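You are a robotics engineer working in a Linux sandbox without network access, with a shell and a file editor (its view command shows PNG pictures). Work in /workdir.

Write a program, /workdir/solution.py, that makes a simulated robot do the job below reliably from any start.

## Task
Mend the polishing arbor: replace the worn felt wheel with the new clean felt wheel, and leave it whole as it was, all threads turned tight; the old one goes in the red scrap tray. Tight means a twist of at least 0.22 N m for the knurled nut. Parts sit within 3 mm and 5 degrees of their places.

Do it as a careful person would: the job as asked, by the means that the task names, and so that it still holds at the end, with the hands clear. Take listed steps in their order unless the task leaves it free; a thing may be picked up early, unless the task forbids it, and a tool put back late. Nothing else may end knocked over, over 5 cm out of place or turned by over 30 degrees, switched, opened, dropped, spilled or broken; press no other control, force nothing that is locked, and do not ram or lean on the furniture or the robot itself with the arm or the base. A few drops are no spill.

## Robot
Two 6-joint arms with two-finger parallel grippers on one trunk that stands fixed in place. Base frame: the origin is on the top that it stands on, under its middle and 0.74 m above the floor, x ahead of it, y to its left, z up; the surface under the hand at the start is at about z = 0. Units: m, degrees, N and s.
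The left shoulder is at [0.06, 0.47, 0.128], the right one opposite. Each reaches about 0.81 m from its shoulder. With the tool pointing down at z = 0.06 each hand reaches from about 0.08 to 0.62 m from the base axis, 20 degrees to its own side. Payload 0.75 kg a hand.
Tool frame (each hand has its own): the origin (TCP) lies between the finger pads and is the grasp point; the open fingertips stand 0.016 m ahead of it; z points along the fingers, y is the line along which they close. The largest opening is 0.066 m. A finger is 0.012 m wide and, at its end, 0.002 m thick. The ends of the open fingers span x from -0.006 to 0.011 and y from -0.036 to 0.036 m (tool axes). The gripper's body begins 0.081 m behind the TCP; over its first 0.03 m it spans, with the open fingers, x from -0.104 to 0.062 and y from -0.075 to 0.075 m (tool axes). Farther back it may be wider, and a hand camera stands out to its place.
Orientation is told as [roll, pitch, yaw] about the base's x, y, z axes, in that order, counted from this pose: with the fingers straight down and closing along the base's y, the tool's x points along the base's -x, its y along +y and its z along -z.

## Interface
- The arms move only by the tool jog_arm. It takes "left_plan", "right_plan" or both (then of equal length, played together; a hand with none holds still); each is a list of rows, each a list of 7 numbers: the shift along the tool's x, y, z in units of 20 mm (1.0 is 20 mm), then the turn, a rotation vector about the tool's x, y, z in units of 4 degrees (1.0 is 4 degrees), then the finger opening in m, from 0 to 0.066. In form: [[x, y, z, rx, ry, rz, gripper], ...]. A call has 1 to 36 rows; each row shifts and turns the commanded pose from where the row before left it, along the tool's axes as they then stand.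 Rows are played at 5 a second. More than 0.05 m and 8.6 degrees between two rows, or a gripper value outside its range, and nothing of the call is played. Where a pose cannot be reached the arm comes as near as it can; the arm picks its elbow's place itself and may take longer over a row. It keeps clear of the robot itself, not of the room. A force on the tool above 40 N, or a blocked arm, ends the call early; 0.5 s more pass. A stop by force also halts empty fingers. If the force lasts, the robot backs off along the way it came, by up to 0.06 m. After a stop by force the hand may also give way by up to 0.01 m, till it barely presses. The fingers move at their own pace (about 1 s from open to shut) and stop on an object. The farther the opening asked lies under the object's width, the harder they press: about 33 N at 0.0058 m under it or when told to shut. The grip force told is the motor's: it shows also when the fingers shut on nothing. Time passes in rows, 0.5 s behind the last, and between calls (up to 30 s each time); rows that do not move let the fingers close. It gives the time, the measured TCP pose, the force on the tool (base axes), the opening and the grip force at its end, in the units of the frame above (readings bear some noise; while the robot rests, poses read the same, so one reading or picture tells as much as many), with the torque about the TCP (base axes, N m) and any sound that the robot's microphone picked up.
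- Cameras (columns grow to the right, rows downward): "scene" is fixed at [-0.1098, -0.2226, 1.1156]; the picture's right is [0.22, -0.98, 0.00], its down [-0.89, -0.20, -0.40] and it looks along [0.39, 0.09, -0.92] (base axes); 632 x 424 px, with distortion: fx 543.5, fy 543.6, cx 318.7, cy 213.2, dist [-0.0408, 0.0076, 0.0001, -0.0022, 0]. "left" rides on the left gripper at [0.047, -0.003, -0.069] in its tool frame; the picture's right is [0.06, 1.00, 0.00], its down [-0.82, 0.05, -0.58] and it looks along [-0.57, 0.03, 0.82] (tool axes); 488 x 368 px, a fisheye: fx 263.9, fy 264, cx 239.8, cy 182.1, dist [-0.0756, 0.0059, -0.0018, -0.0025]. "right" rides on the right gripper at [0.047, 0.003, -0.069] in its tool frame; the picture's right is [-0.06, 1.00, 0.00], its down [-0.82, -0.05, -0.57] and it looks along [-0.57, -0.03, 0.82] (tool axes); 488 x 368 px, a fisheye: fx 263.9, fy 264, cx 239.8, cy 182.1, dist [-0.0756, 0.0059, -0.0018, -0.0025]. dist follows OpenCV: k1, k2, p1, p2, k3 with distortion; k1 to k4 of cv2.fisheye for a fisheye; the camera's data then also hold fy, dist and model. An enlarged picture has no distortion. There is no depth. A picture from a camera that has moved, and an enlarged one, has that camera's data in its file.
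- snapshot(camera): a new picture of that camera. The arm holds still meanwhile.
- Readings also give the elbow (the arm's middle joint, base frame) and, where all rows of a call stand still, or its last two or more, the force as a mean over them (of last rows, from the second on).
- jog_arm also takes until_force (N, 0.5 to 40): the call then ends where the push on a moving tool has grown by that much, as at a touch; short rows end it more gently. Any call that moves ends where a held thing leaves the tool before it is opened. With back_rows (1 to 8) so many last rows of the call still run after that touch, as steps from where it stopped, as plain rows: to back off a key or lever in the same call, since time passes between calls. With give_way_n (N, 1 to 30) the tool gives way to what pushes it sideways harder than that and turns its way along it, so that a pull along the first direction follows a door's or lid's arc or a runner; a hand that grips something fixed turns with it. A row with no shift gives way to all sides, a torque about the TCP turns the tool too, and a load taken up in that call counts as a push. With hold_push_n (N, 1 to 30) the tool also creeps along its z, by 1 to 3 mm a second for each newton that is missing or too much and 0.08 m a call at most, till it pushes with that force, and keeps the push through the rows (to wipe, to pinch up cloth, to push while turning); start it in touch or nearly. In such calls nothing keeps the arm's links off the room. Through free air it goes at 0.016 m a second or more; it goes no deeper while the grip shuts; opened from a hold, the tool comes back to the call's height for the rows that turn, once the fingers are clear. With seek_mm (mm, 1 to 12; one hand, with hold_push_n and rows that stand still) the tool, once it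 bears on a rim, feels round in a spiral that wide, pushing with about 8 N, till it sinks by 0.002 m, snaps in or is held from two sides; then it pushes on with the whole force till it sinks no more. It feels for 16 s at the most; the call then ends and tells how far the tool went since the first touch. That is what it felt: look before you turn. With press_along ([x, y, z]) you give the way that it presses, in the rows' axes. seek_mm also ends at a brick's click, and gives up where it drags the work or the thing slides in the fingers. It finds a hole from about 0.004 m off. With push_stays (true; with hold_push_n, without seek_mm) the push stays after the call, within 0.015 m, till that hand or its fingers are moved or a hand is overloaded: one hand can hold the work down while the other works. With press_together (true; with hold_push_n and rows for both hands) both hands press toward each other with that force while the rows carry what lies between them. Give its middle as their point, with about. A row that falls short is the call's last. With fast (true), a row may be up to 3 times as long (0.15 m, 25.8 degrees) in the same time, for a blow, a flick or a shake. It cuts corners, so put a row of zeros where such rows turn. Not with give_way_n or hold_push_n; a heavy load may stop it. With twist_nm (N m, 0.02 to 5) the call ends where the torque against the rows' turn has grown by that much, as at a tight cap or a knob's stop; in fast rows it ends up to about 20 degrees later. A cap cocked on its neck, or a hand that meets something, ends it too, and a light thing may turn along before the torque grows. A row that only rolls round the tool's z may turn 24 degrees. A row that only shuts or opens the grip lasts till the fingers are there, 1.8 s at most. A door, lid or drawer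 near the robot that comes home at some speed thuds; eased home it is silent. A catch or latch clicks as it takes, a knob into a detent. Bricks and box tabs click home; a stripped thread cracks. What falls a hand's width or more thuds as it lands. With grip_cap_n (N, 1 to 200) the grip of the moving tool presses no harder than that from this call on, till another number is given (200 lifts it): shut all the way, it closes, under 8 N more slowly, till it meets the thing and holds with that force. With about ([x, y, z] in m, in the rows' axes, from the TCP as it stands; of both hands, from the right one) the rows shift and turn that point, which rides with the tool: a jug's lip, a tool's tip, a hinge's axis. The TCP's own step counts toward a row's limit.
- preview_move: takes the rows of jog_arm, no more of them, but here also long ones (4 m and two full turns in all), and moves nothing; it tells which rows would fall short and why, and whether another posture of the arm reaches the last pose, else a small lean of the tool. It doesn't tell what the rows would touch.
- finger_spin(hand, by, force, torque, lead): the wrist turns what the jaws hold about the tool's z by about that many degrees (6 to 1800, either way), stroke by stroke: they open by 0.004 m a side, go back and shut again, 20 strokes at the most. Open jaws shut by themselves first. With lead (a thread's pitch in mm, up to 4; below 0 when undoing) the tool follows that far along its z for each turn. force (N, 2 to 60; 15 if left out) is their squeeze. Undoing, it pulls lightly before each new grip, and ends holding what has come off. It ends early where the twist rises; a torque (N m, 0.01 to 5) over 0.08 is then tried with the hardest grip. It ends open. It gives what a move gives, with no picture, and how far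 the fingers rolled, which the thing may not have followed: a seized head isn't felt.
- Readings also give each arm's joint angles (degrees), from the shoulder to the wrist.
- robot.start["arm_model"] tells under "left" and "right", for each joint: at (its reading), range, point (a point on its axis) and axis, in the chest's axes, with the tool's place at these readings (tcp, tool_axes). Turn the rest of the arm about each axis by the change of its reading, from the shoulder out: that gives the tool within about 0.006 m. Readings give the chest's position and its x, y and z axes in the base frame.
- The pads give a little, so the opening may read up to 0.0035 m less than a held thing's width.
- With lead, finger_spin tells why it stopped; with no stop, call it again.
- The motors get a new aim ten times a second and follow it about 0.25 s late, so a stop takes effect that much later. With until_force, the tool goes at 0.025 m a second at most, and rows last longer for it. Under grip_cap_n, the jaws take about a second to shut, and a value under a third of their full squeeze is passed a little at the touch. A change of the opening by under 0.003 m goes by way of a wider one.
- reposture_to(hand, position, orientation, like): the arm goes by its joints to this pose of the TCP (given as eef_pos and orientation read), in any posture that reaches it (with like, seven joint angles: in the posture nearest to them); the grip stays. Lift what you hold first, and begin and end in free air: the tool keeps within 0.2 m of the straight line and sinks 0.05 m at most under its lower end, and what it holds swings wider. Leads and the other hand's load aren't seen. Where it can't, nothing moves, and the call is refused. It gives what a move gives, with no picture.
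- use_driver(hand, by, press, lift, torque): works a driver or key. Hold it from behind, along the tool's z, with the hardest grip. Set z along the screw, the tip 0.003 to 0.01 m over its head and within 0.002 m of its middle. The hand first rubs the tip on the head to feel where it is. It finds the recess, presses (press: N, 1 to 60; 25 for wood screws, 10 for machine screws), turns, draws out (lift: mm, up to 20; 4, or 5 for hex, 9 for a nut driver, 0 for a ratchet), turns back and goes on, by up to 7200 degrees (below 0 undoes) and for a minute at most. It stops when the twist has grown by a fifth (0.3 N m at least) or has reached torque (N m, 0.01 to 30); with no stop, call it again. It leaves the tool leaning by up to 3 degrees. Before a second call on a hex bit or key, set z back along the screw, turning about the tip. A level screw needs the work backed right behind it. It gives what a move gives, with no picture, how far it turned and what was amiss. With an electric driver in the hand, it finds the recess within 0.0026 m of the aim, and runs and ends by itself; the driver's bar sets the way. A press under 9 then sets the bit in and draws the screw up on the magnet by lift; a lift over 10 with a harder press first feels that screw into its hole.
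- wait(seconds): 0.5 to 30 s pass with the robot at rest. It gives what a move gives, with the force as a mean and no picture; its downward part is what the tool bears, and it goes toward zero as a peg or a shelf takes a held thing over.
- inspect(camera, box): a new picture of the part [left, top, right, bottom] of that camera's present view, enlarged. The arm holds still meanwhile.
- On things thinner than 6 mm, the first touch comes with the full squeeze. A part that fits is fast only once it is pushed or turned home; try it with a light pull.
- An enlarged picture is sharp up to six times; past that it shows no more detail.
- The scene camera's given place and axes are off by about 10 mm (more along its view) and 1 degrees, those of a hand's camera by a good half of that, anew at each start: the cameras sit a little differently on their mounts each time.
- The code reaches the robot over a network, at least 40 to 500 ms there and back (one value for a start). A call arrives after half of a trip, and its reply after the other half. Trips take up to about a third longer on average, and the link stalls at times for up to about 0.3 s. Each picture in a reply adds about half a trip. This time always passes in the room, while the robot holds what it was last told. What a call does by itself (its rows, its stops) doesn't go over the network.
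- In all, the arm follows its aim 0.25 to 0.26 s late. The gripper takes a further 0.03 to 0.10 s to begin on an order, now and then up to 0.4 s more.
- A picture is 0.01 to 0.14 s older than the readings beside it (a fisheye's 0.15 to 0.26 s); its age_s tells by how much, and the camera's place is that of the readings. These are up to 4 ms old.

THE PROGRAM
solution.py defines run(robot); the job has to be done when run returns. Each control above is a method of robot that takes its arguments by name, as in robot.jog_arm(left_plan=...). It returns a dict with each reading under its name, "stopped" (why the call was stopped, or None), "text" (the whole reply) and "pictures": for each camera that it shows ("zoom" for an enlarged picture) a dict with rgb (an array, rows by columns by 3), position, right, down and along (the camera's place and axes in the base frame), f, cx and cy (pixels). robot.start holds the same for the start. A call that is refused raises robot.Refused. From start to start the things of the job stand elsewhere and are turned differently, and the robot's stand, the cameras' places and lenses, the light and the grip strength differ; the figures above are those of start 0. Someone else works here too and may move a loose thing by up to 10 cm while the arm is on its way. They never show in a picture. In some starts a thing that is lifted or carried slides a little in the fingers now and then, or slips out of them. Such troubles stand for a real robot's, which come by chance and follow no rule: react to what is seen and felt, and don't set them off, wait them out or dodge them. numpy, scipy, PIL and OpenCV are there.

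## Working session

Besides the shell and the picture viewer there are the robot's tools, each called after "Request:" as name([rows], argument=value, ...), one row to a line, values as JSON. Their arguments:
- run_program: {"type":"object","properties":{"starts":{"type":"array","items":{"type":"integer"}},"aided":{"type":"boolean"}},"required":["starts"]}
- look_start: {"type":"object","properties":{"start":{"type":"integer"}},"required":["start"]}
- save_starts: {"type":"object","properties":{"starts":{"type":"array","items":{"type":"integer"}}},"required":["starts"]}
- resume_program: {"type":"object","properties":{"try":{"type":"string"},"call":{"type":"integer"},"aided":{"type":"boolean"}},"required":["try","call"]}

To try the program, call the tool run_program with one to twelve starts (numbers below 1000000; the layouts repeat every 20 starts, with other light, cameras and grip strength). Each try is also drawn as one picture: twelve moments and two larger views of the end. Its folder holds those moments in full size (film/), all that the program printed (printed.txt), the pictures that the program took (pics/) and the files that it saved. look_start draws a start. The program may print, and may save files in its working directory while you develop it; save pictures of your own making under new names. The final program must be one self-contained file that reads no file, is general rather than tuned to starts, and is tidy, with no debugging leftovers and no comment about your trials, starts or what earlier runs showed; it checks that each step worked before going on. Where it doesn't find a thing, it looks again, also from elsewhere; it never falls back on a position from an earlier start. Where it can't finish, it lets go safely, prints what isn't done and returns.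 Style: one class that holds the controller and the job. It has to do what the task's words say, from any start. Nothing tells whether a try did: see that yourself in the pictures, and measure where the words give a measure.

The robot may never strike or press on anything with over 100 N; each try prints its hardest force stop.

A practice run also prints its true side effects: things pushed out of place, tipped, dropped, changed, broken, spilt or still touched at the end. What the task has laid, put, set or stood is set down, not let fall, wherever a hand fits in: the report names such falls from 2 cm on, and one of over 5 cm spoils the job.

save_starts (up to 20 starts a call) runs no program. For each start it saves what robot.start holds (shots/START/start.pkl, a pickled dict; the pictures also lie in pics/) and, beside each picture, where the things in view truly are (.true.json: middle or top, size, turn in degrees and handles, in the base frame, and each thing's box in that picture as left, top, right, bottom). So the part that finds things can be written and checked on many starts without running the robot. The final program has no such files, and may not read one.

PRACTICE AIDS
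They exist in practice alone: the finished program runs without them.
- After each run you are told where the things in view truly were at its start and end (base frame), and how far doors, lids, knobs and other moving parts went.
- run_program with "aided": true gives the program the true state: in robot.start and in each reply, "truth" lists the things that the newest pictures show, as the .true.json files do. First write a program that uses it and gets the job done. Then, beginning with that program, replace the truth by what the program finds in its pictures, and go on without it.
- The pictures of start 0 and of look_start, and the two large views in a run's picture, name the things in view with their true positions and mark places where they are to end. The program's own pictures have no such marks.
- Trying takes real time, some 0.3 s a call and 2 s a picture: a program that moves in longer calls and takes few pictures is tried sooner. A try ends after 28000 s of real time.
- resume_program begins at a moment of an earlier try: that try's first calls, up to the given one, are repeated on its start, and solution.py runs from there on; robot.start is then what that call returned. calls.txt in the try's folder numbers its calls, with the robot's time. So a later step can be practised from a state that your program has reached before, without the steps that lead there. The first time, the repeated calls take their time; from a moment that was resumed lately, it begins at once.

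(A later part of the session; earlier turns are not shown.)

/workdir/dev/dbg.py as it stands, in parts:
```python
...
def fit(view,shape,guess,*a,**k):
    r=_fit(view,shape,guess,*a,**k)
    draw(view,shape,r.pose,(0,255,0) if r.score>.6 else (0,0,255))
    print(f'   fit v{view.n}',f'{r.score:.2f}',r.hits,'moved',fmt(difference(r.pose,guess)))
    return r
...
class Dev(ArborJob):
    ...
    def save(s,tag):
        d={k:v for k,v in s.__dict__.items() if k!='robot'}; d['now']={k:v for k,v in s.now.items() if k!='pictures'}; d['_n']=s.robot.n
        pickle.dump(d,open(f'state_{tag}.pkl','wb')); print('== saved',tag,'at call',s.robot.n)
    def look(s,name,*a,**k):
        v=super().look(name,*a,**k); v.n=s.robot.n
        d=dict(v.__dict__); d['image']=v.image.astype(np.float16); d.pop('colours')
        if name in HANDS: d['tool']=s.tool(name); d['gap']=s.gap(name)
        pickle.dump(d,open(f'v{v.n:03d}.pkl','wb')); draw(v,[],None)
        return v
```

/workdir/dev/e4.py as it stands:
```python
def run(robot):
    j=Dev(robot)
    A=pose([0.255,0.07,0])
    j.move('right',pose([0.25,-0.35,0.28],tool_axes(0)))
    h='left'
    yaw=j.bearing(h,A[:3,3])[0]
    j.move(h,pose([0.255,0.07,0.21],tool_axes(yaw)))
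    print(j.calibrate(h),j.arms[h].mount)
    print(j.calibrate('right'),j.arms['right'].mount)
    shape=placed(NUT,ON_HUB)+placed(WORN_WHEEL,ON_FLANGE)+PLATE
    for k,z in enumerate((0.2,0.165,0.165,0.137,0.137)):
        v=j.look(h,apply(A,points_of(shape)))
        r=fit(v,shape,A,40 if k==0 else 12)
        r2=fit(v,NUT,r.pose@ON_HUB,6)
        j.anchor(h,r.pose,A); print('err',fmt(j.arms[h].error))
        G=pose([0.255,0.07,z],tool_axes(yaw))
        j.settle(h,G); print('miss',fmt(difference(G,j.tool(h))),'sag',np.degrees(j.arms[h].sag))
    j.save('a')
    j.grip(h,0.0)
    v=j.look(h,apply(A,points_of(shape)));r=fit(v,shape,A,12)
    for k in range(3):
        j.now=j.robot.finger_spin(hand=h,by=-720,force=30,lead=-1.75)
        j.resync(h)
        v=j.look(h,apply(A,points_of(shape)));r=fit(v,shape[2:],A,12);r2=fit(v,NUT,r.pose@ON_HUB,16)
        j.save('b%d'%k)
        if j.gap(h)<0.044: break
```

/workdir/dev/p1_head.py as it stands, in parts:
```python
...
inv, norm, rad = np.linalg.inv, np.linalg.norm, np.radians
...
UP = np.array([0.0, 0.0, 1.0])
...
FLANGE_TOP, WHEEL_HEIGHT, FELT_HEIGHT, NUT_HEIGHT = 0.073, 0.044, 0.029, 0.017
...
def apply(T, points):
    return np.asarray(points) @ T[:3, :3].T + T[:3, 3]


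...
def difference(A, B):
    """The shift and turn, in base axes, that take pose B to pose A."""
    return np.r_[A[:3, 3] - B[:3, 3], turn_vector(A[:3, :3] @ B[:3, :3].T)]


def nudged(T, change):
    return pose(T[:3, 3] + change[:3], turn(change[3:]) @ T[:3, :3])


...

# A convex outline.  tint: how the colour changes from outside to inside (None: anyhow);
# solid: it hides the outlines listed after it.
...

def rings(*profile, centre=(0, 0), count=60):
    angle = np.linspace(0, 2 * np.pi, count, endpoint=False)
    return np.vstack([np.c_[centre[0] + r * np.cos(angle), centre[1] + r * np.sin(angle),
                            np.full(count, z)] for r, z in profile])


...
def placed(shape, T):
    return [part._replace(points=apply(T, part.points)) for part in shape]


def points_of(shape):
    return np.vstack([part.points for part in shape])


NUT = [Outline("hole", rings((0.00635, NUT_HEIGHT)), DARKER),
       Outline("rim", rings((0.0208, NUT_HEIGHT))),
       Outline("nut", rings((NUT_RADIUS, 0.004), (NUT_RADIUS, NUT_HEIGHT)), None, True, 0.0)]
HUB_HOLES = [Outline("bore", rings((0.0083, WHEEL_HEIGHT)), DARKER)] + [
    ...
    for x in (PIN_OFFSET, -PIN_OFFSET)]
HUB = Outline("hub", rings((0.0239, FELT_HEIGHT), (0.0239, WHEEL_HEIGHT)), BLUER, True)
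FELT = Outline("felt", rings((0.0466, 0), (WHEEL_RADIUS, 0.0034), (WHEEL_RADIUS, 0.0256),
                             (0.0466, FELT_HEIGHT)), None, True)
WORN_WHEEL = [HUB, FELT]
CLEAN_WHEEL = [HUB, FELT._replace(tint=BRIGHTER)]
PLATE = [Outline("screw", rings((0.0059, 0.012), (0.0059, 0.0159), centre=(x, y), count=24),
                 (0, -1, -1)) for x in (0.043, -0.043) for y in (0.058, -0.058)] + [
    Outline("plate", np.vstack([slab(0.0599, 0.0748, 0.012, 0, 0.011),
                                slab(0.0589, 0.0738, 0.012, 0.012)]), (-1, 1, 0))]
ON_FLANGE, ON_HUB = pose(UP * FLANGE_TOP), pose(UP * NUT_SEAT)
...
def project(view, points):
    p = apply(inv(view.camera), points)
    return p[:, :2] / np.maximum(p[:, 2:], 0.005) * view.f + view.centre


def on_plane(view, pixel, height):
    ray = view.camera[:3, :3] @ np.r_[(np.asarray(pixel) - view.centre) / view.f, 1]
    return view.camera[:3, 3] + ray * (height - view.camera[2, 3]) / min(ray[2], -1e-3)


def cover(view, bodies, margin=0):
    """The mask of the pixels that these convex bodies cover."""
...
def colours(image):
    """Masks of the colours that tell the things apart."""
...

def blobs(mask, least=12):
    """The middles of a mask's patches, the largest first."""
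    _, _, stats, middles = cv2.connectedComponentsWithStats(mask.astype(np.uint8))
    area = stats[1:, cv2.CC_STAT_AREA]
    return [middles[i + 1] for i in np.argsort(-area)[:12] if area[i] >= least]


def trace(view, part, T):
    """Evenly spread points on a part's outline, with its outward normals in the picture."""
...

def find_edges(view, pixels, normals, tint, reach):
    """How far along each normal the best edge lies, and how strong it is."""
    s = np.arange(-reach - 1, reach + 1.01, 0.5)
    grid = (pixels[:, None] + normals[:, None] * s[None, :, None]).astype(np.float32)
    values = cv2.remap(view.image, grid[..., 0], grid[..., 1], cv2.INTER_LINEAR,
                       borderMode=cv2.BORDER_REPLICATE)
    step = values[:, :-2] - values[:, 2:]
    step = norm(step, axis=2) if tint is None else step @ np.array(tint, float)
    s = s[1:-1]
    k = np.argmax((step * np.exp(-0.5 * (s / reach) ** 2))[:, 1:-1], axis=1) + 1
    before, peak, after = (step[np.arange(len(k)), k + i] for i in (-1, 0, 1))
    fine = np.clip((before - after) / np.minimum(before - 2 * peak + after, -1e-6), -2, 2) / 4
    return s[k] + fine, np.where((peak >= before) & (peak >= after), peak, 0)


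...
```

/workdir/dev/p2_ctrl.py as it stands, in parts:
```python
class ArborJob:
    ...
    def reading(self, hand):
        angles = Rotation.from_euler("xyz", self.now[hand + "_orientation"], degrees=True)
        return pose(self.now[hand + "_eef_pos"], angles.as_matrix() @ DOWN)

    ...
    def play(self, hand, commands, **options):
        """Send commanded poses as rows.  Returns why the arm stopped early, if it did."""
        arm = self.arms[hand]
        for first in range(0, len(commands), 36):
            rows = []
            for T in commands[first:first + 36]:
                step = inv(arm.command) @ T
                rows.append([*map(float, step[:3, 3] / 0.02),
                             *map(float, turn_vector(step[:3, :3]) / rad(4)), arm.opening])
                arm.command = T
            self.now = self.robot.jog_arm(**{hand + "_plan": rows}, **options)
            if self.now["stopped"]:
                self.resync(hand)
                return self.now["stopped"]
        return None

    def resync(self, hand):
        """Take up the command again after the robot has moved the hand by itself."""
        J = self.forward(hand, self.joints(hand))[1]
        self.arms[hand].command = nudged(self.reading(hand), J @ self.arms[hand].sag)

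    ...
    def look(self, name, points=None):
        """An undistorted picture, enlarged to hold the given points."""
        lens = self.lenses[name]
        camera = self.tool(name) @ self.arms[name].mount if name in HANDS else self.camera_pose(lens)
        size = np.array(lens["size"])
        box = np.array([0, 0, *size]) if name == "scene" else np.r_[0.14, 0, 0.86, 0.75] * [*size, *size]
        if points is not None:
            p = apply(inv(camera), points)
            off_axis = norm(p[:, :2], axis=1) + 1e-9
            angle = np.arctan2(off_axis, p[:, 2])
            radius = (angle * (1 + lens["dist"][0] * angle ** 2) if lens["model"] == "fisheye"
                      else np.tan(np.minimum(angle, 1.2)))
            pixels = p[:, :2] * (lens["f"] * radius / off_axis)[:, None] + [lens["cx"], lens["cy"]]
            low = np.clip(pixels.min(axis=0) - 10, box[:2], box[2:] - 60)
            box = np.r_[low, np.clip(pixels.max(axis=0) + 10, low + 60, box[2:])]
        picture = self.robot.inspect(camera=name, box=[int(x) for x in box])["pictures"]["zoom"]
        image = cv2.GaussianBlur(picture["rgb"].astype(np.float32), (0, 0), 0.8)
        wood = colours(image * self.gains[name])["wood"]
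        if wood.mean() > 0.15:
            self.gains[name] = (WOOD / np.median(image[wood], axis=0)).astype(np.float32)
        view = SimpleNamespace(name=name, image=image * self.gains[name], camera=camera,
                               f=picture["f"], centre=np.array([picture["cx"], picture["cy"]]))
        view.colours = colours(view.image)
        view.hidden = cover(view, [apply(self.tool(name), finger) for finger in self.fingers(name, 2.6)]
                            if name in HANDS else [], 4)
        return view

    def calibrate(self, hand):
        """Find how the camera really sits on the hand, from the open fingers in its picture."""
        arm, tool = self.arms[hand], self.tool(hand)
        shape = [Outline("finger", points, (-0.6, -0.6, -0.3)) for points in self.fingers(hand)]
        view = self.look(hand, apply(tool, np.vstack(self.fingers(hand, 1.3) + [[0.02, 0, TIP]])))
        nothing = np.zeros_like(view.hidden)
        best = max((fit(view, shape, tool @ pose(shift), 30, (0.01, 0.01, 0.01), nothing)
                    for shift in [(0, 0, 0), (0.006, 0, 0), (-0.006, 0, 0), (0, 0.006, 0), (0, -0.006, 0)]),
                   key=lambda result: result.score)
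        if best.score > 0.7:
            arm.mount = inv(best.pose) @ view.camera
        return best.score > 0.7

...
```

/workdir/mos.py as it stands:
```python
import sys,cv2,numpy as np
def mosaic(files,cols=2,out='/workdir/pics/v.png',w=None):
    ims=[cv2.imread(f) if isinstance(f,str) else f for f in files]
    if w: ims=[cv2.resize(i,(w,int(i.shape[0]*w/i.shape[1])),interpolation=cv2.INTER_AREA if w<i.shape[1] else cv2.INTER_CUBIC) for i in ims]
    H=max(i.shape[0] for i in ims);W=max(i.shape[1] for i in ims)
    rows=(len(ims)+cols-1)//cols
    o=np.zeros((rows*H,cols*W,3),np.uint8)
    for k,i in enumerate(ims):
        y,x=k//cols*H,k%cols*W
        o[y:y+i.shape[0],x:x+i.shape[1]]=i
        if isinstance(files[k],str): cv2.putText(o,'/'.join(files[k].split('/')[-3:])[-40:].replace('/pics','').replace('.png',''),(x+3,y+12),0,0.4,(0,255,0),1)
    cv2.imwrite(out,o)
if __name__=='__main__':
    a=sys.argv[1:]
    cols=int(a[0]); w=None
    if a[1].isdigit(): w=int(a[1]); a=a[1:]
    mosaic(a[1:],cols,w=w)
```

View /workdir/pics/v.png

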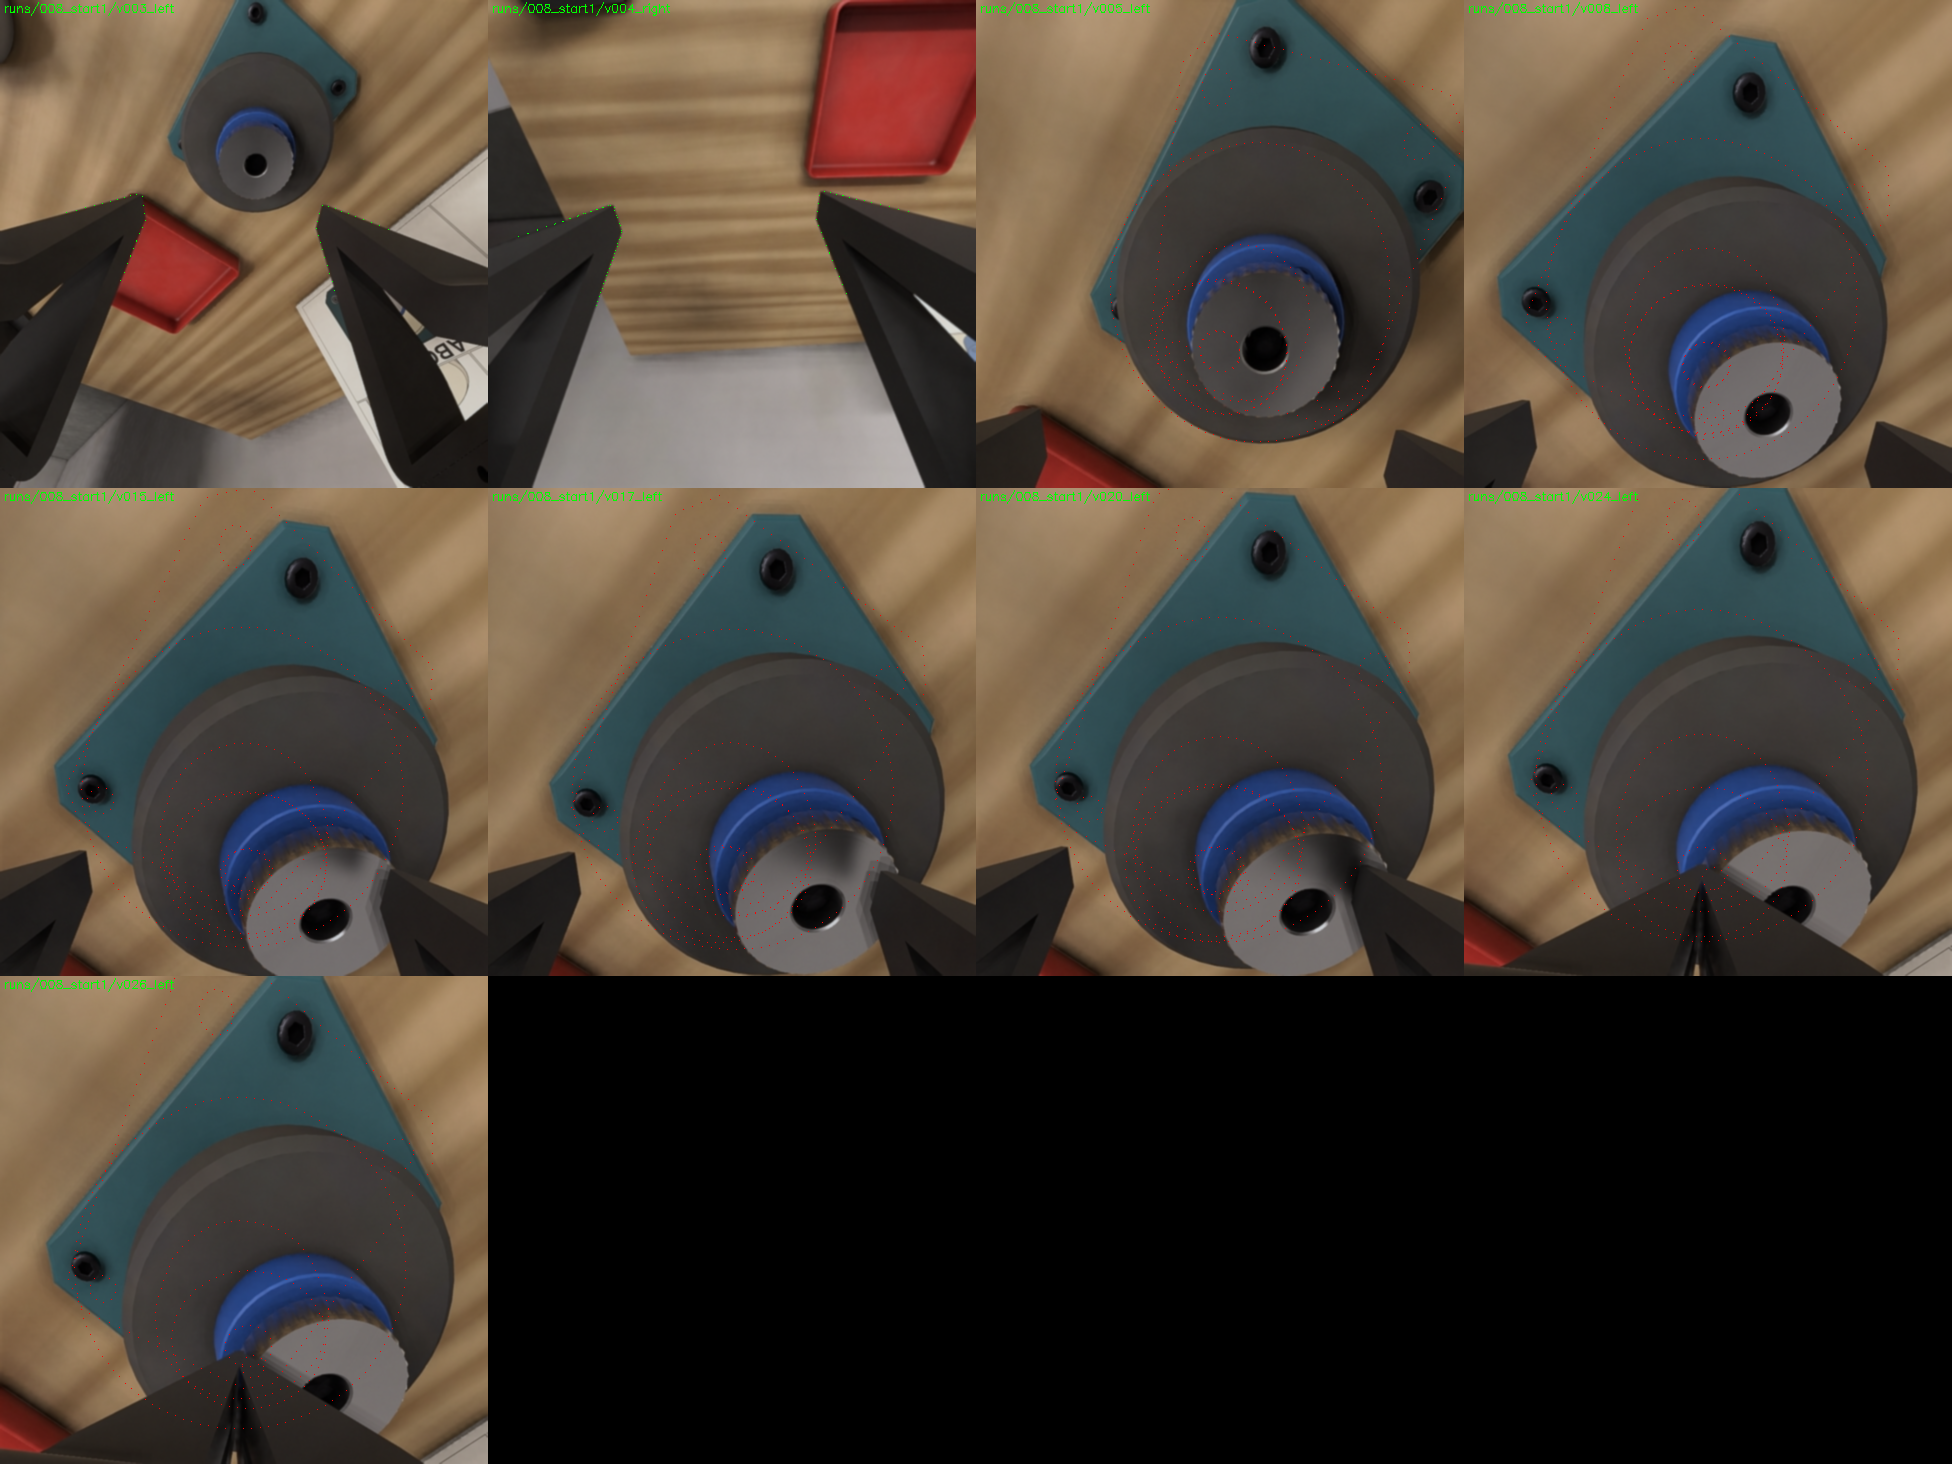

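```bash
cd /workdir/dev; python3 - <<'E'
s=open('p1_head.py').read()
a=s.index('# A convex outline.');b=s.index('def rings')
s=s[:a]+'''# A convex outline.  tint: how the colour changes from outside to inside (None: anyhow).
# An outline with a colour is a solid body, and hides those listed after it.
Outline = namedtuple("Outline", "name points tint colour weight", defaults=(None, None, 1.0))
DARKER, BRIGHTER, BLUER = (-0.6, -0.6, -0.6), (0, 0, 1), (-1, 0, 1)


'''+s[b:]
s=s.replace("None, True, 0.0)]",'None, "grey", 0.0)]').replace('BLUER, True)','BLUER, "blue")').replace('(0.0466, FELT_HEIGHT)), None, True)','(0.0466, FELT_HEIGHT)), None, "dark")').replace("FELT._replace(tint=BRIGHTER)",'FELT._replace(tint=BRIGHTER, colour="pale")').replace("(-1, 1, 0))]",'(-1, 1, 0), "teal")]')
a=s.index('def find_edges')
s=s[:a]+'''def find_edges(image, pixels, normals, tint, reach):
    """How far along each normal the best edge lies, and how strong it is."""
    s = np.arange(-reach - 1, reach + 1.01, 0.5)
    grid = (pixels[:, None] + normals[:, None] * s[None, :, None]).astype(np.float32)
    values = np.atleast_3d(cv2.remap(image, grid[..., 0], grid[..., 1], cv2.INTER_LINEAR,
                                     borderMode=cv2.BORDER_REPLICATE))
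    step = values[:, :-2] - values[:, 2:]
    step = norm(step, axis=2) if tint is None else step @ np.array(tint, float)
    s = s[1:-1]
    k = np.argmax((step * np.exp(-0.5 * (s / reach) ** 2))[:, 1:-1], axis=1) + 1
    before, peak, after = (step[np.arange(len(k)), k + i] for i in (-1, 0, 1))
    fine = np.clip((before - after) / np.minimum(before - 2 * peak + after, -1e-6), -2, 2) / 4
    return s[k] + fine, np.where((peak >= before) & (peak >= after), peak, 0)


def match(view, shape, T, reach):
    """Pair a shape's visible outline points with edges: of colour patches if the reach is long."""
    hidden, size = view.hidden.copy(), np.array(view.image.shape[1::-1])
    rough = reach > 6 and any(part.colour for part in shape)
    found = []
    for part in shape:
        if part.colour if rough else part.weight:
            points, normals, length = trace(view, part, T)
            pixels = project(view, apply(T, points))
            column, row = np.clip(pixels, 0, size - 1).astype(int).T
            seen = ((pixels > 3) & (pixels < size - 4)).all(axis=1) & ~hidden[row, column]
            image, tint = (view.patches[part.colour], [1]) if rough else (view.image, part.tint)
            offset, strength = find_edges(image, pixels, normals, tint, min(reach, max(2, length / 8)))
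            found.append([x[seen] for x in (
                points, normals, pixels + normals * offset[:, None],
                (part.weight or 0.3) * (strength > 3), np.full(len(seen), part.name))])
        if part.colour:
            hidden |= cover(view, [apply(T, part.points)], 2)
    return [np.concatenate(x) for x in zip(*found)]


def regions(view, shape, T):
    """The pixels in which each solid part of a shape shows."""
    hidden, masks = view.hidden.copy(), {}
    for part in shape:
        if part.colour:
            masks[part.name] = cover(view, [apply(T, part.points)]) & ~hidden
            hidden |= masks[part.name]
    return masks


def fit(view, shape, guess, reach=24, slack=(0.02, 0.1, 0.1)):
    """Fit a shape's outlines to a picture, starting from a guess at its pose.

    slack is how far the guess may be off in place, tilt and yaw.  The result holds the pose,
    score (the share of the visible outline that lies on edges) and, for each part, hits (how
    many of its points do) and fill (the share of it that has the right colour).
    """
    middle = pose(UP * points_of(shape)[:, 2].max())
    prior = 1 / np.array([slack[0]] * 3 + [slack[1]] * 2 + [slack[2]]) ** 2
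    T = guess
    for reach in [r for r in (reach, reach, 0.7 * reach, 0.5 * reach) if r > 6] + [6, 5, 4, 3, 2.5]:
        points, normals, edges, weights, names = match(view, shape, T, reach)
        scale = reach / (3 if reach > 6 else 5)
        for _ in range(4):
            world = apply(T, points)
            p = apply(inv(view.camera), world)
            miss = ((project(view, world) - edges) * normals).sum(axis=1)
            slope = np.c_[normals, -(normals * p[:, :2]).sum(axis=1) / p[:, 2]]
            slope = slope * view.f / p[:, 2:] @ view.camera[:3, :3].T
            J = np.c_[slope, np.cross(world - (T @ middle)[:3, 3], slope)]
            w = weights / (scale ** 2 + miss ** 2)
            change = np.linalg.solve(
                J.T @ (J * w[:, None]) + np.diag(prior),
                J.T @ (w * miss) + prior * difference(T @ middle, guess @ middle))
            T = nudged(T @ middle, -change) @ inv(middle)
    good = (abs(miss) < 1) & (weights > 0)
    masks = regions(view, shape, T)
    return SimpleNamespace(
        pose=T, score=good.sum() / max(len(good), 30),
        hits={part.name: int(good[names == part.name].sum()) for part in shape},
        fill={part.name: view.colours[part.colour][masks[part.name]].sum() / max(masks[part.name].sum(), 1)
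              for part in shape if part.colour})


def candidates(view, shape, guess, marker):
    """The guess, slid over the bench so that the marker part covers each patch of its colour."""
    part = next(part for part in shape if part.name == marker)
    top = part.points[part.points[:, 2] == part.points[:, 2].max()].mean(axis=0)
    height = apply(guess, top)[2]
    for blob in blobs(view.colours[part.colour] & ~view.hidden):
        T = pose(on_plane(view, blob, height) - apply(guess, top)) @ guess
        rows, columns = np.nonzero(regions(view, shape, T)[marker])
        if 0.35 < blob[2] / (len(rows) + 1) < 2.5:
            yield pose(on_plane(view, blob, height)
                       - on_plane(view, (columns.mean(), rows.mean()), height)) @ T


'''
s=s.replace("(np.asarray(pixel) - view.centre)","(np.asarray(pixel[:2]) - view.centre)").replace('"""The middles of a mask\'s patches, the largest first."""','"""The column, row and area of a mask\'s patches, the largest first."""').replace("[middles[i + 1] for i","[np.r_[middles[i + 1], area[i]] for i")
s=s.replace('''def blobs(''','''def prepare(view):
    """Add a picture's colour masks to it, sharp and softened."""
    view.colours = colours(view.image)
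    view.patches = {name: cv2.GaussianBlur(mask * np.float32(60), (0, 0), 2)
                    for name, mask in view.colours.items()}
    return view


def blobs(''')
open('p1_head.py','w').write(s)
s=open('p2_ctrl.py').read()
s=s.replace("        view.colours = colours(view.image)\n","").replace("else [], 4)\n        return view","else [], 4)\n        return prepare(view)")
s=s.replace("        nothing = np.zeros_like(view.hidden)\n","        view.hidden[:] = False\n").replace("(0.01, 0.01, 0.01), nothing)","(0.01, 0.01, 0.01))")
s=s.replace('''                self.resync(hand)
                return self.now["stopped"]''','''                arm.command = self.reading(hand)
                return self.now["stopped"]''')
open('p2_ctrl.py','w').write(s)
s=open('dbg.py').read()
s=s.replace("d.pop('colours')","d.pop('colours');d.pop('patches')").replace("r.hits,'moved'","' '.join(f'{k}:{v}'+(f'/{r.fill[k]:.2f}' if k in r.fill else '') for k,v in r.hits.items()),'moved'")
s+='''
def loadview(f):
    v=SimpleNamespace(**pickle.load(open(f,'rb'))); v.image=v.image.astype(np.float32); return prepare(v)
'''
open('dbg.py','w').write(s)
E
cat > off.sh <<'E'
#!/bin/bash
# offline test: off.sh script.py
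mkdir -p /tmp/off; rm -f /tmp/off/*; cd /workdir/dev; cat p1_head.py p2_ctrl.py $(ls p3_job.py 2>/dev/null) dbg.py $1 > /tmp/off/t.py; cd /tmp/off; python3 t.py
E
chmod +x off.sh
cat > t1.py <<'E'
import glob,time
A=pose([0.255,0.07,0])
shape=placed(NUT,ON_HUB)+placed(WORN_WHEEL,ON_FLANGE)+PLATE
for f in sorted(glob.glob('/workdir/runs/008_start1/v*.pkl')):
    v=loadview(f);t=time.time()
    for T in candidates(v,shape,A,'hub'):
        r=fit(v,shape,T,40)
    print(time.time()-t)
E
./off.sh t1.py; python3 ../mos.py 3 /tmp/off/v0{03,05,08,15,20,24}*.png
```

```text
   fit v3 0.82 hole:16 rim:43 nut:0/0.92 hub:22/0.86 felt:109/0.94 screw:25 plate:69/0.88 moved mm   3.5   4.8 -12.5 deg   4.1  -1.7  -4.6
0.11536407470703125
0.0007314682006835938
   fit v5 0.82 hole:31 rim:68 nut:0/0.92 hub:56/0.92 felt:215/0.97 screw:46 plate:117/0.92 moved mm   2.4   4.9  -2.6 deg   3.9  -2.1  -4.3
0.12152457237243652
   fit v8 0.72 hole:26 rim:52 nut:0/0.88 hub:66/0.98 felt:190/0.96 screw:49 plate:79/0.92 moved mm -17.2   2.9   9.3 deg  -3.8   9.3 -21.8
0.12018561363220215
   fit v15 0.75 hole:32 rim:20 nut:0/0.82 hub:71/0.98 felt:163/0.97 screw:30 plate:117/0.94 moved mm -15.2   0.9   7.4 deg  -3.6   7.3 -20.5
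0.12255167961120605
   fit v17 0.77 hole:34 rim:34 nut:0/0.85 hub:67/0.98 felt:167/0.97 screw:43 plate:120/0.93 moved mm -12.5  -0.6   9.1 deg  -4.0   6.0 -15.1
0.12517285346984863
   fit v20 0.75 hole:35 rim:23 nut:0/0.81 hub:69/0.98 felt:175/0.97 screw:43 plate:115/0.93 moved mm -14.9  -0.4  10.0 deg  -4.5   6.9 -16.1
0.11855196952819824
   fit v24 0.79 hole:15 rim:11 nut:0/0.77 hub:62/0.98 felt:157/0.98 screw:46 plate:115/0.93 moved mm -15.7  -2.3  10.9 deg  -4.2   6.8 -18.2
0.12845253944396973
   fit v26 0.73 hole:16 rim:8 nut:0/0.77 hub:57/0.98 felt:145/0.98 screw:39 plate:109/0.93 moved mm -15.8  -2.3  10.9 deg  -4.2   6.9 -18.2
0.12693238258361816
```

View /workdir/pics/v.png

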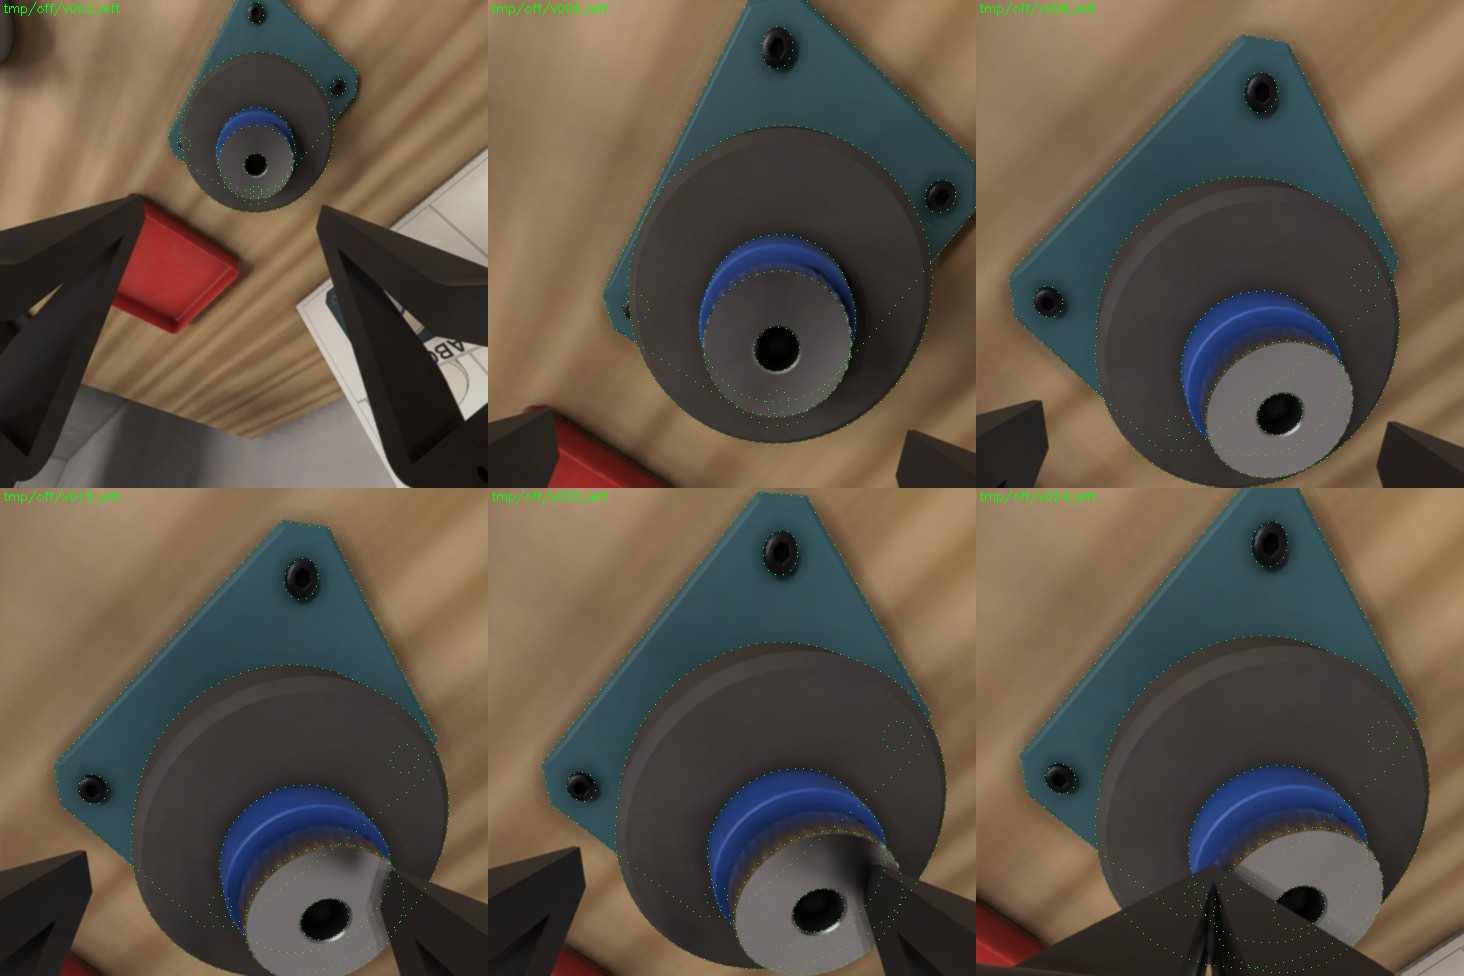

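```bash
cd /workdir/dev; python3 - <<'E'
s=open('e4.py').read()
s=s.replace("r=fit(v,shape,A,40 if k==0 else 12)","r=fit(v,shape,next(candidates(v,shape,A,'hub')) if k==0 else A,40 if k==0 else 12); assert r.score>.6")
s=s.replace("r=fit(v,shape[2:],A,12);r2=fit(v,NUT,r.pose@ON_HUB,16)","r=fit(v,shape[2:],A,12);r2=fit(v,NUT,r.pose@ON_HUB@pose([0,0,.0035*(k+1)]),16)")
s=s.replace("    j.save('a')","    j.save('a');v=j.look(h,apply(A,points_of(shape)));r=fit(v,shape,A,12)")
open('e4.py','w').write(s)
E
cat > mk.sh <<'E'
#!/bin/bash
cd /workdir/dev; cat p1_head.py p2_ctrl.py $(ls p3_job.py 2>/dev/null) dbg.py $1 > ../solution.py; python3 -m py_compile ../solution.py
E
chmod +x mk.sh; ./mk.sh e4.py
```

```text
(no output)
```

Request:
run_program(starts=[1], aided=true)

```text
start 1: the program ran to its end; ended at 236 s after 34 calls; force stops 0; side effects: none; picture: runs/009_start1/film.png
truly, at the start (base frame, m): clean felt wheel middle [0.343, 0.282, 0.022], turned 26.0 degrees; knurled nut middle [0.255, 0.07, 0.126], turned -90.0 degrees; worn felt wheel middle [0.255, 0.07, 0.095], turned -90.0 degrees; felt scrap top [0.26, -0.16, 0.004], turned -93.0 degrees; red scrap tray middle [0.26, -0.16, 0.015], turned -93.0 degrees; leaflet middle [0.549, 0.107, 0.133], turned -89.0 degrees
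truly, at the end (base frame, m): clean felt wheel middle [0.343, 0.282, 0.022], turned 26.0 degrees; knurled nut middle [0.255, 0.07, 0.132], turned 44.0 degrees; worn felt wheel middle [0.255, 0.07, 0.095], turned -90.0 degrees; felt scrap top [0.26, -0.16, 0.004], turned -93.0 degrees; red scrap tray middle [0.26, -0.16, 0.015], turned -93.0 degrees; leaflet middle [0.549, 0.107, 0.133], turned -89.0 degrees
1  75.  132.8] [3.6, 2.7, -68.2] F [1.2, -2.0, -1.8] M -0.02 g 0.066 0.0 
#22 27s jog_ar l 1  [261.6  74.8 133.1] [3.5, 2.7, -68.6] F [2.5, -4.7, -2.2] M -0.02 g 0.066 0.1 
#23 28s jog_ar l 1  [262.   74.9 133.4] [3.6, 2.6, -68.6] F [2.9, -5.2, -1.5] M -0.03 g 0.066 0.0 
miss mm  -0.2  -0.0   0.7 deg   0.0   0.1   0.1 sag [ 0.0076 -0.6247  0.2436  0.2357 -0.063   0.0263]
   fit v24 0.78 hole:33 rim:44 nut:0/0.89 hub:68/0.91 felt:170/0.97 screw:47 plate:86/0.91 moved mm  -0.5  -0.1   0.0 deg  -0.0   0.1  -0.3
   fit v24 0.70 hole:12 rim:106 nut:0/0.89 moved mm   0.3  -0.5  -0.3 deg   0.2  -0.1  -1.5
err mm  -6.4  -4.8   2.8 deg  -3.8   2.1   4.8
#25 30s jog_ar l 1  [261.1  74.5 133.6] [3.4, 2.6, -68.5] F [1.8, -4.7, -1.0] M 0.0 g 0.066 0.2 
miss mm   0.3   0.3   0.6 deg   0.1  -0.0  -0.2 sag [-0.0036 -0.6331  0.1946  0.1868  0.0206 -0.1212]
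== saved a at call 25
   fit v26 0.76 hole:37 rim:53 nut:0/0.89 hub:58/0.92 felt:163/0.97 screw:46 plate:81/0.91 moved mm   0.1   0.1  -0.1 deg   0.0  -0.0   0.0
#27 32s jog_ar l 3  [261.6  74.7 133.9] [3.4, 2.6, -68.8] F [3.0, -7.1, 0.2] M -0.01 g 0.041 32.9 
   fit v28 0.80 hole:31 rim:45 nut:0/0.88 hub:50/0.93 felt:145/0.97 screw:46 plate:92/0.91 moved mm   0.2   0.1   0.1 deg   0.0  -0.0  -0.0
#29 99s finger l 0 {'by': -720, 'force': 30, 'lead': -1.75} [261.5  75.4 134. ] [-3.2, -3.0, 105.8] F [-0.9, 2.2, -0.7] M 0.0 g 0.063 0.1 fingers rolled: -365.0 | strokes: 7
   fit v30 0.87 nut:0/0.88 hub:63/0.91 felt:165/0.97 screw:48 plate:83/0.91 moved mm  -0.2  -0.4  -0.0 deg  -0.1   0.2  -0.1
   fit v30 0.72 hole:17 rim:106 nut:0/0.90 moved mm  -0.3   0.5  -1.8 deg  -0.1   0.1   1.7
== saved b0 at call 30
#31 168s finger l 0 {'by': -720, 'force': 30, 'lead': -1.75} [261.7  74.7 136.1] [-1.8, -4.0, 82.4] F [-1.2, 1.5, -0.6] M -0.01 g 0.0614 0.0 fingers rolled: -312.0 | strokes: 6
   fit v32 0.88 nut:0/0.85 hub:65/0.92 felt:157/0.97 screw:50 plate:99/0.91 moved mm  -0.2  -0.4   0.0 deg  -0.1   0.1   0.0
   fit v32 0.67 hole:12 rim:105 nut:0/0.88 moved mm  -0.0   0.7  -4.0 deg   0.1   0.0  -2.0
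== saved b1 at call 32
#33 235s finger l 0 {'by': -720, 'force': 30, 'lead': -1.75} [261.4  74.9 138.7] [-1.9, -3.8, 87.6] F [-0.2, 2.0, 0.3] M -0.01 g 0.0663 0.1 fingers rolled: -540.0 | strokes: 4
   fit v34 0.84 nut:0/0.83 hub:61/0.92 felt:164/0.97 screw:50 plate:94/0.91 moved mm  -0.5  -0.5   0.0 deg  -0.1   0.2  -0.0
   fit v34 0.75 hole:15 rim:118 nut:0/0.88 moved mm  -0.1   0.6  -4.8 deg  -0.1   0.0  -1.3
== saved b2 at call 34
```

```bash
cd /workdir; d=$(ls -d runs/* | tail -1); echo $d; tail -n +21 $d/printed.txt; python3 mos.py 3 $(ls $d/v*.png | tail -6)
```

```text
runs/009_start1
   fit v5 0.80 hole:32 rim:66 nut:0/0.92 hub:54/0.92 felt:214/0.97 screw:48 plate:111/0.92 moved mm   2.6   4.5  -2.5 deg   3.8  -2.4  -4.1
   fit v5 0.76 hole:34 rim:81 nut:0/0.91 moved mm  -0.3   0.2   1.2 deg  -0.4  -0.1   1.8
err mm  -6.3  -5.3   3.7 deg  -3.8   2.4   4.1
#6 11s jog_ar l 2  [263.1  74.2 196.7] [3.7, 2.4, -68.0] F [0.3, 0.9, 2.8] M 0.0 g 0.066 0.0 
#7 12s jog_ar l 1  [262.5  74.9 195.3] [3.7, 2.6, -67.9] F [5.3, -10.1, 2.9] M 0.0 g 0.066 0.1 
#8 13s jog_ar l 1  [262.   74.7 195.4] [3.7, 2.6, -68.1] F [4.5, -9.4, 1.6] M 0.0 g 0.066 0.1 
#9 14s jog_ar l 1  [261.5  74.5 195.5] [3.7, 2.6, -68.1] F [3.6, -9.1, 0.0] M -0.03 g 0.066 0.0 
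#10 15s jog_ar l 1  [261.3  74.9 195.6] [3.7, 2.7, -68.1] F [4.0, -9.2, -0.1] M -0.02 g 0.066 0.1 
miss mm   0.0   0.4   0.7 deg  -0.1  -0.1   0.0 sag [ 0.095  -0.6258  0.3358  0.157  -0.0319  0.0187]
   fit v11 0.82 hole:33 rim:63 nut:0/0.93 hub:58/0.91 felt:220/0.97 screw:46 plate:111/0.91 moved mm  -0.1  -0.7   1.0 deg  -0.0   0.2  -0.0
   fit v11 0.80 hole:29 rim:95 nut:0/0.92 moved mm  -0.1   0.4   1.1 deg  -0.0  -0.4   0.4
err mm  -6.8  -4.6   2.7 deg  -3.8   2.2   4.1
#12 17s jog_ar l 3  [260.8  74.9 164.3] [3.6, 2.7, -68.2] F [-0.1, -1.0, 3.7] M 0.01 g 0.066 0.0 
#13 18s jog_ar l 1  [260.7  75.1 162.6] [3.6, 2.7, -68.3] F [0.6, -1.5, 3.6] M 0.0 g 0.066 0.0 
#14 19s jog_ar l 1  [261.5  74.9 161.5] [3.6, 2.6, -68.0] F [-4.7, 8.3, -2.6] M -0.05 g 0.066 0.1 
miss mm   0.3  -0.3   0.8 deg   0.0   0.0  -0.1 sag [-0.0595 -0.4071  0.1763  0.2329 -0.1616  0.0339]
   fit v15 0.81 hole:33 rim:58 nut:0/0.91 hub:59/0.92 felt:224/0.96 screw:46 plate:97/0.91 moved mm   0.2   0.2   0.1 deg   0.0  -0.1  -0.4
   fit v15 0.79 hole:38 rim:91 nut:0/0.91 moved mm  -0.2   0.4   1.0 deg  -0.1  -0.4   5.2
err mm  -6.7  -4.8   2.6 deg  -3.9   2.2   4.5
#16 21s jog_ar l 1  [261.8  74.3 163.7] [3.5, 2.6, -68.4] F [-3.1, 8.0, -3.0] M -0.01 g 0.066 0.0 
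#17 22s jog_ar l 1  [262.1  73.9 163.4] [3.5, 2.5, -68.5] F [3.6, -7.6, 2.8] M 0.01 g 0.066 0.1 
#18 23s jog_ar l 1  [261.7  75.  161.9] [3.5, 2.7, -68.5] F [3.8, -8.8, 2.5] M 0.05 g 0.066 0.0 
miss mm   0.0  -0.2   0.5 deg  -0.0  -0.1   0.1 sag [ 0.0204 -0.5017  0.537   0.0376 -0.378   0.2075]
   fit v19 0.80 hole:35 rim:59 nut:0/0.92 hub:56/0.91 felt:220/0.96 screw:43 plate:99/0.91 moved mm  -0.1   0.1  -0.3 deg  -0.0   0.1  -0.0
   fit v19 0.76 hole:31 rim:93 nut:0/0.91 moved mm  -0.2   0.3   0.9 deg  -0.3   0.0  -1.7
err mm  -6.8  -4.9   2.9 deg  -3.9   2.2   4.5
#20 25s jog_ar l 3  [262.4  75.4 133.2] [3.8, 2.8, -68.2] F [0.6, -0.7, 2.6] M 0.03 g 0.066 0.1 
#21 26s jog_ar l 1  [262.1  75.  132.8] [3.6, 2.7, -68.2] F [1.2, -2.0, -1.8] M -0.02 g 0.066 0.0 
#22 27s jog_ar l 1  [261.6  74.8 133.1] [3.5, 2.7, -68.6] F [2.5, -4.7, -2.2] M -0.02 g 0.066 0.1 
#23 28s jog_ar l 1  [262.   74.9 133.4] [3.6, 2.6, -68.6] F [2.9, -5.2, -1.5] M -0.03 g 0.066 0.0 
miss mm  -0.2  -0.0   0.7 deg   0.0   0.1   0.1 sag [ 0.0076 -0.6247  0.2436  0.2357 -0.063   0.0263]
   fit v24 0.78 hole:33 rim:44 nut:0/0.89 hub:68/0.91 felt:170/0.97 screw:47 plate:86/0.91 moved mm  -0.5  -0.1   0.0 deg  -0.0   0.1  -0.3
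   fit v24 0.70 hole:12 rim:106 nut:0/0.89 moved mm   0.3  -0.5  -0.3 deg   0.2  -0.1  -1.5
err mm  -6.4  -4.8   2.8 deg  -3.8   2.1   4.8
#25 30s jog_ar l 1  [261.1  74.5 133.6] [3.4, 2.6, -68.5] F [1.8, -4.7, -1.0] M 0.0 g 0.066 0.2 
miss mm   0.3   0.3   0.6 deg   0.1  -0.0  -0.2 sag [-0.0036 -0.6331  0.1946  0.1868  0.0206 -0.1212]
== saved a at call 25
   fit v26 0.76 hole:37 rim:53 nut:0/0.89 hub:58/0.92 felt:163/0.97 screw:46 plate:81/0.91 moved mm   0.1   0.1  -0.1 deg   0.0  -0.0   0.0
#27 32s jog_ar l 3  [261.6  74.7 133.9] [3.4, 2.6, -68.8] F [3.0, -7.1, 0.2] M -0.01 g 0.041 32.9 
   fit v28 0.80 hole:31 rim:45 nut:0/0.88 hub:50/0.93 felt:145/0.97 screw:46 plate:92/0.91 moved mm   0.2   0.1   0.1 deg   0.0  -0.0  -0.0
#29 99s finger l 0 {'by': -720, 'force': 30, 'lead': -1.75} [261.5  75.4 134. ] [-3.2, -3.0, 105.8] F [-0.9, 2.2, -0.7] M 0.0 g 0.063 0.1 fingers rolled: -365.0 | strokes: 7
   fit v30 0.87 nut:0/0.88 hub:63/0.91 felt:165/0.97 screw:48 plate:83/0.91 moved mm  -0.2  -0.4  -0.0 deg  -0.1   0.2  -0.1
   fit v30 0.72 hole:17 rim:106 nut:0/0.90 moved mm  -0.3   0.5  -1.8 deg  -0.1   0.1   1.7
== saved b0 at call 30
#31 168s finger l 0 {'by': -720, 'force': 30, 'lead': -1.75} [261.7  74.7 136.1] [-1.8, -4.0, 82.4] F [-1.2, 1.5, -0.6] M -0.01 g 0.0614 0.0 fingers rolled: -312.0 | strokes: 6
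   fit v32 0.88 nut:0/0.85 hub:65/0.92 felt:157/0.97 screw:50 plate:99/0.91 moved mm  -0.2  -0.4   0.0 deg  -0.1   0.1   0.0
   fit v32 0.67 hole:12 rim:105 nut:0/0.88 moved mm  -0.0   0.7  -4.0 deg   0.1   0.0  -2.0
== saved b1 at call 32
#33 235s finger l 0 {'by': -720, 'force': 30, 'lead': -1.75} [261.4  74.9 138.7] [-1.9, -3.8, 87.6] F [-0.2, 2.0, 0.3] M -0.01 g 0.0663 0.1 fingers rolled: -540.0 | strokes: 4
   fit v34 0.84 nut:0/0.83 hub:61/0.92 felt:164/0.97 screw:50 plate:94/0.91 moved mm  -0.5  -0.5   0.0 deg  -0.1   0.2  -0.0
   fit v34 0.75 hole:15 rim:118 nut:0/0.88 moved mm  -0.1   0.6  -4.8 deg  -0.1   0.0  -1.3
== saved b2 at call 34
```

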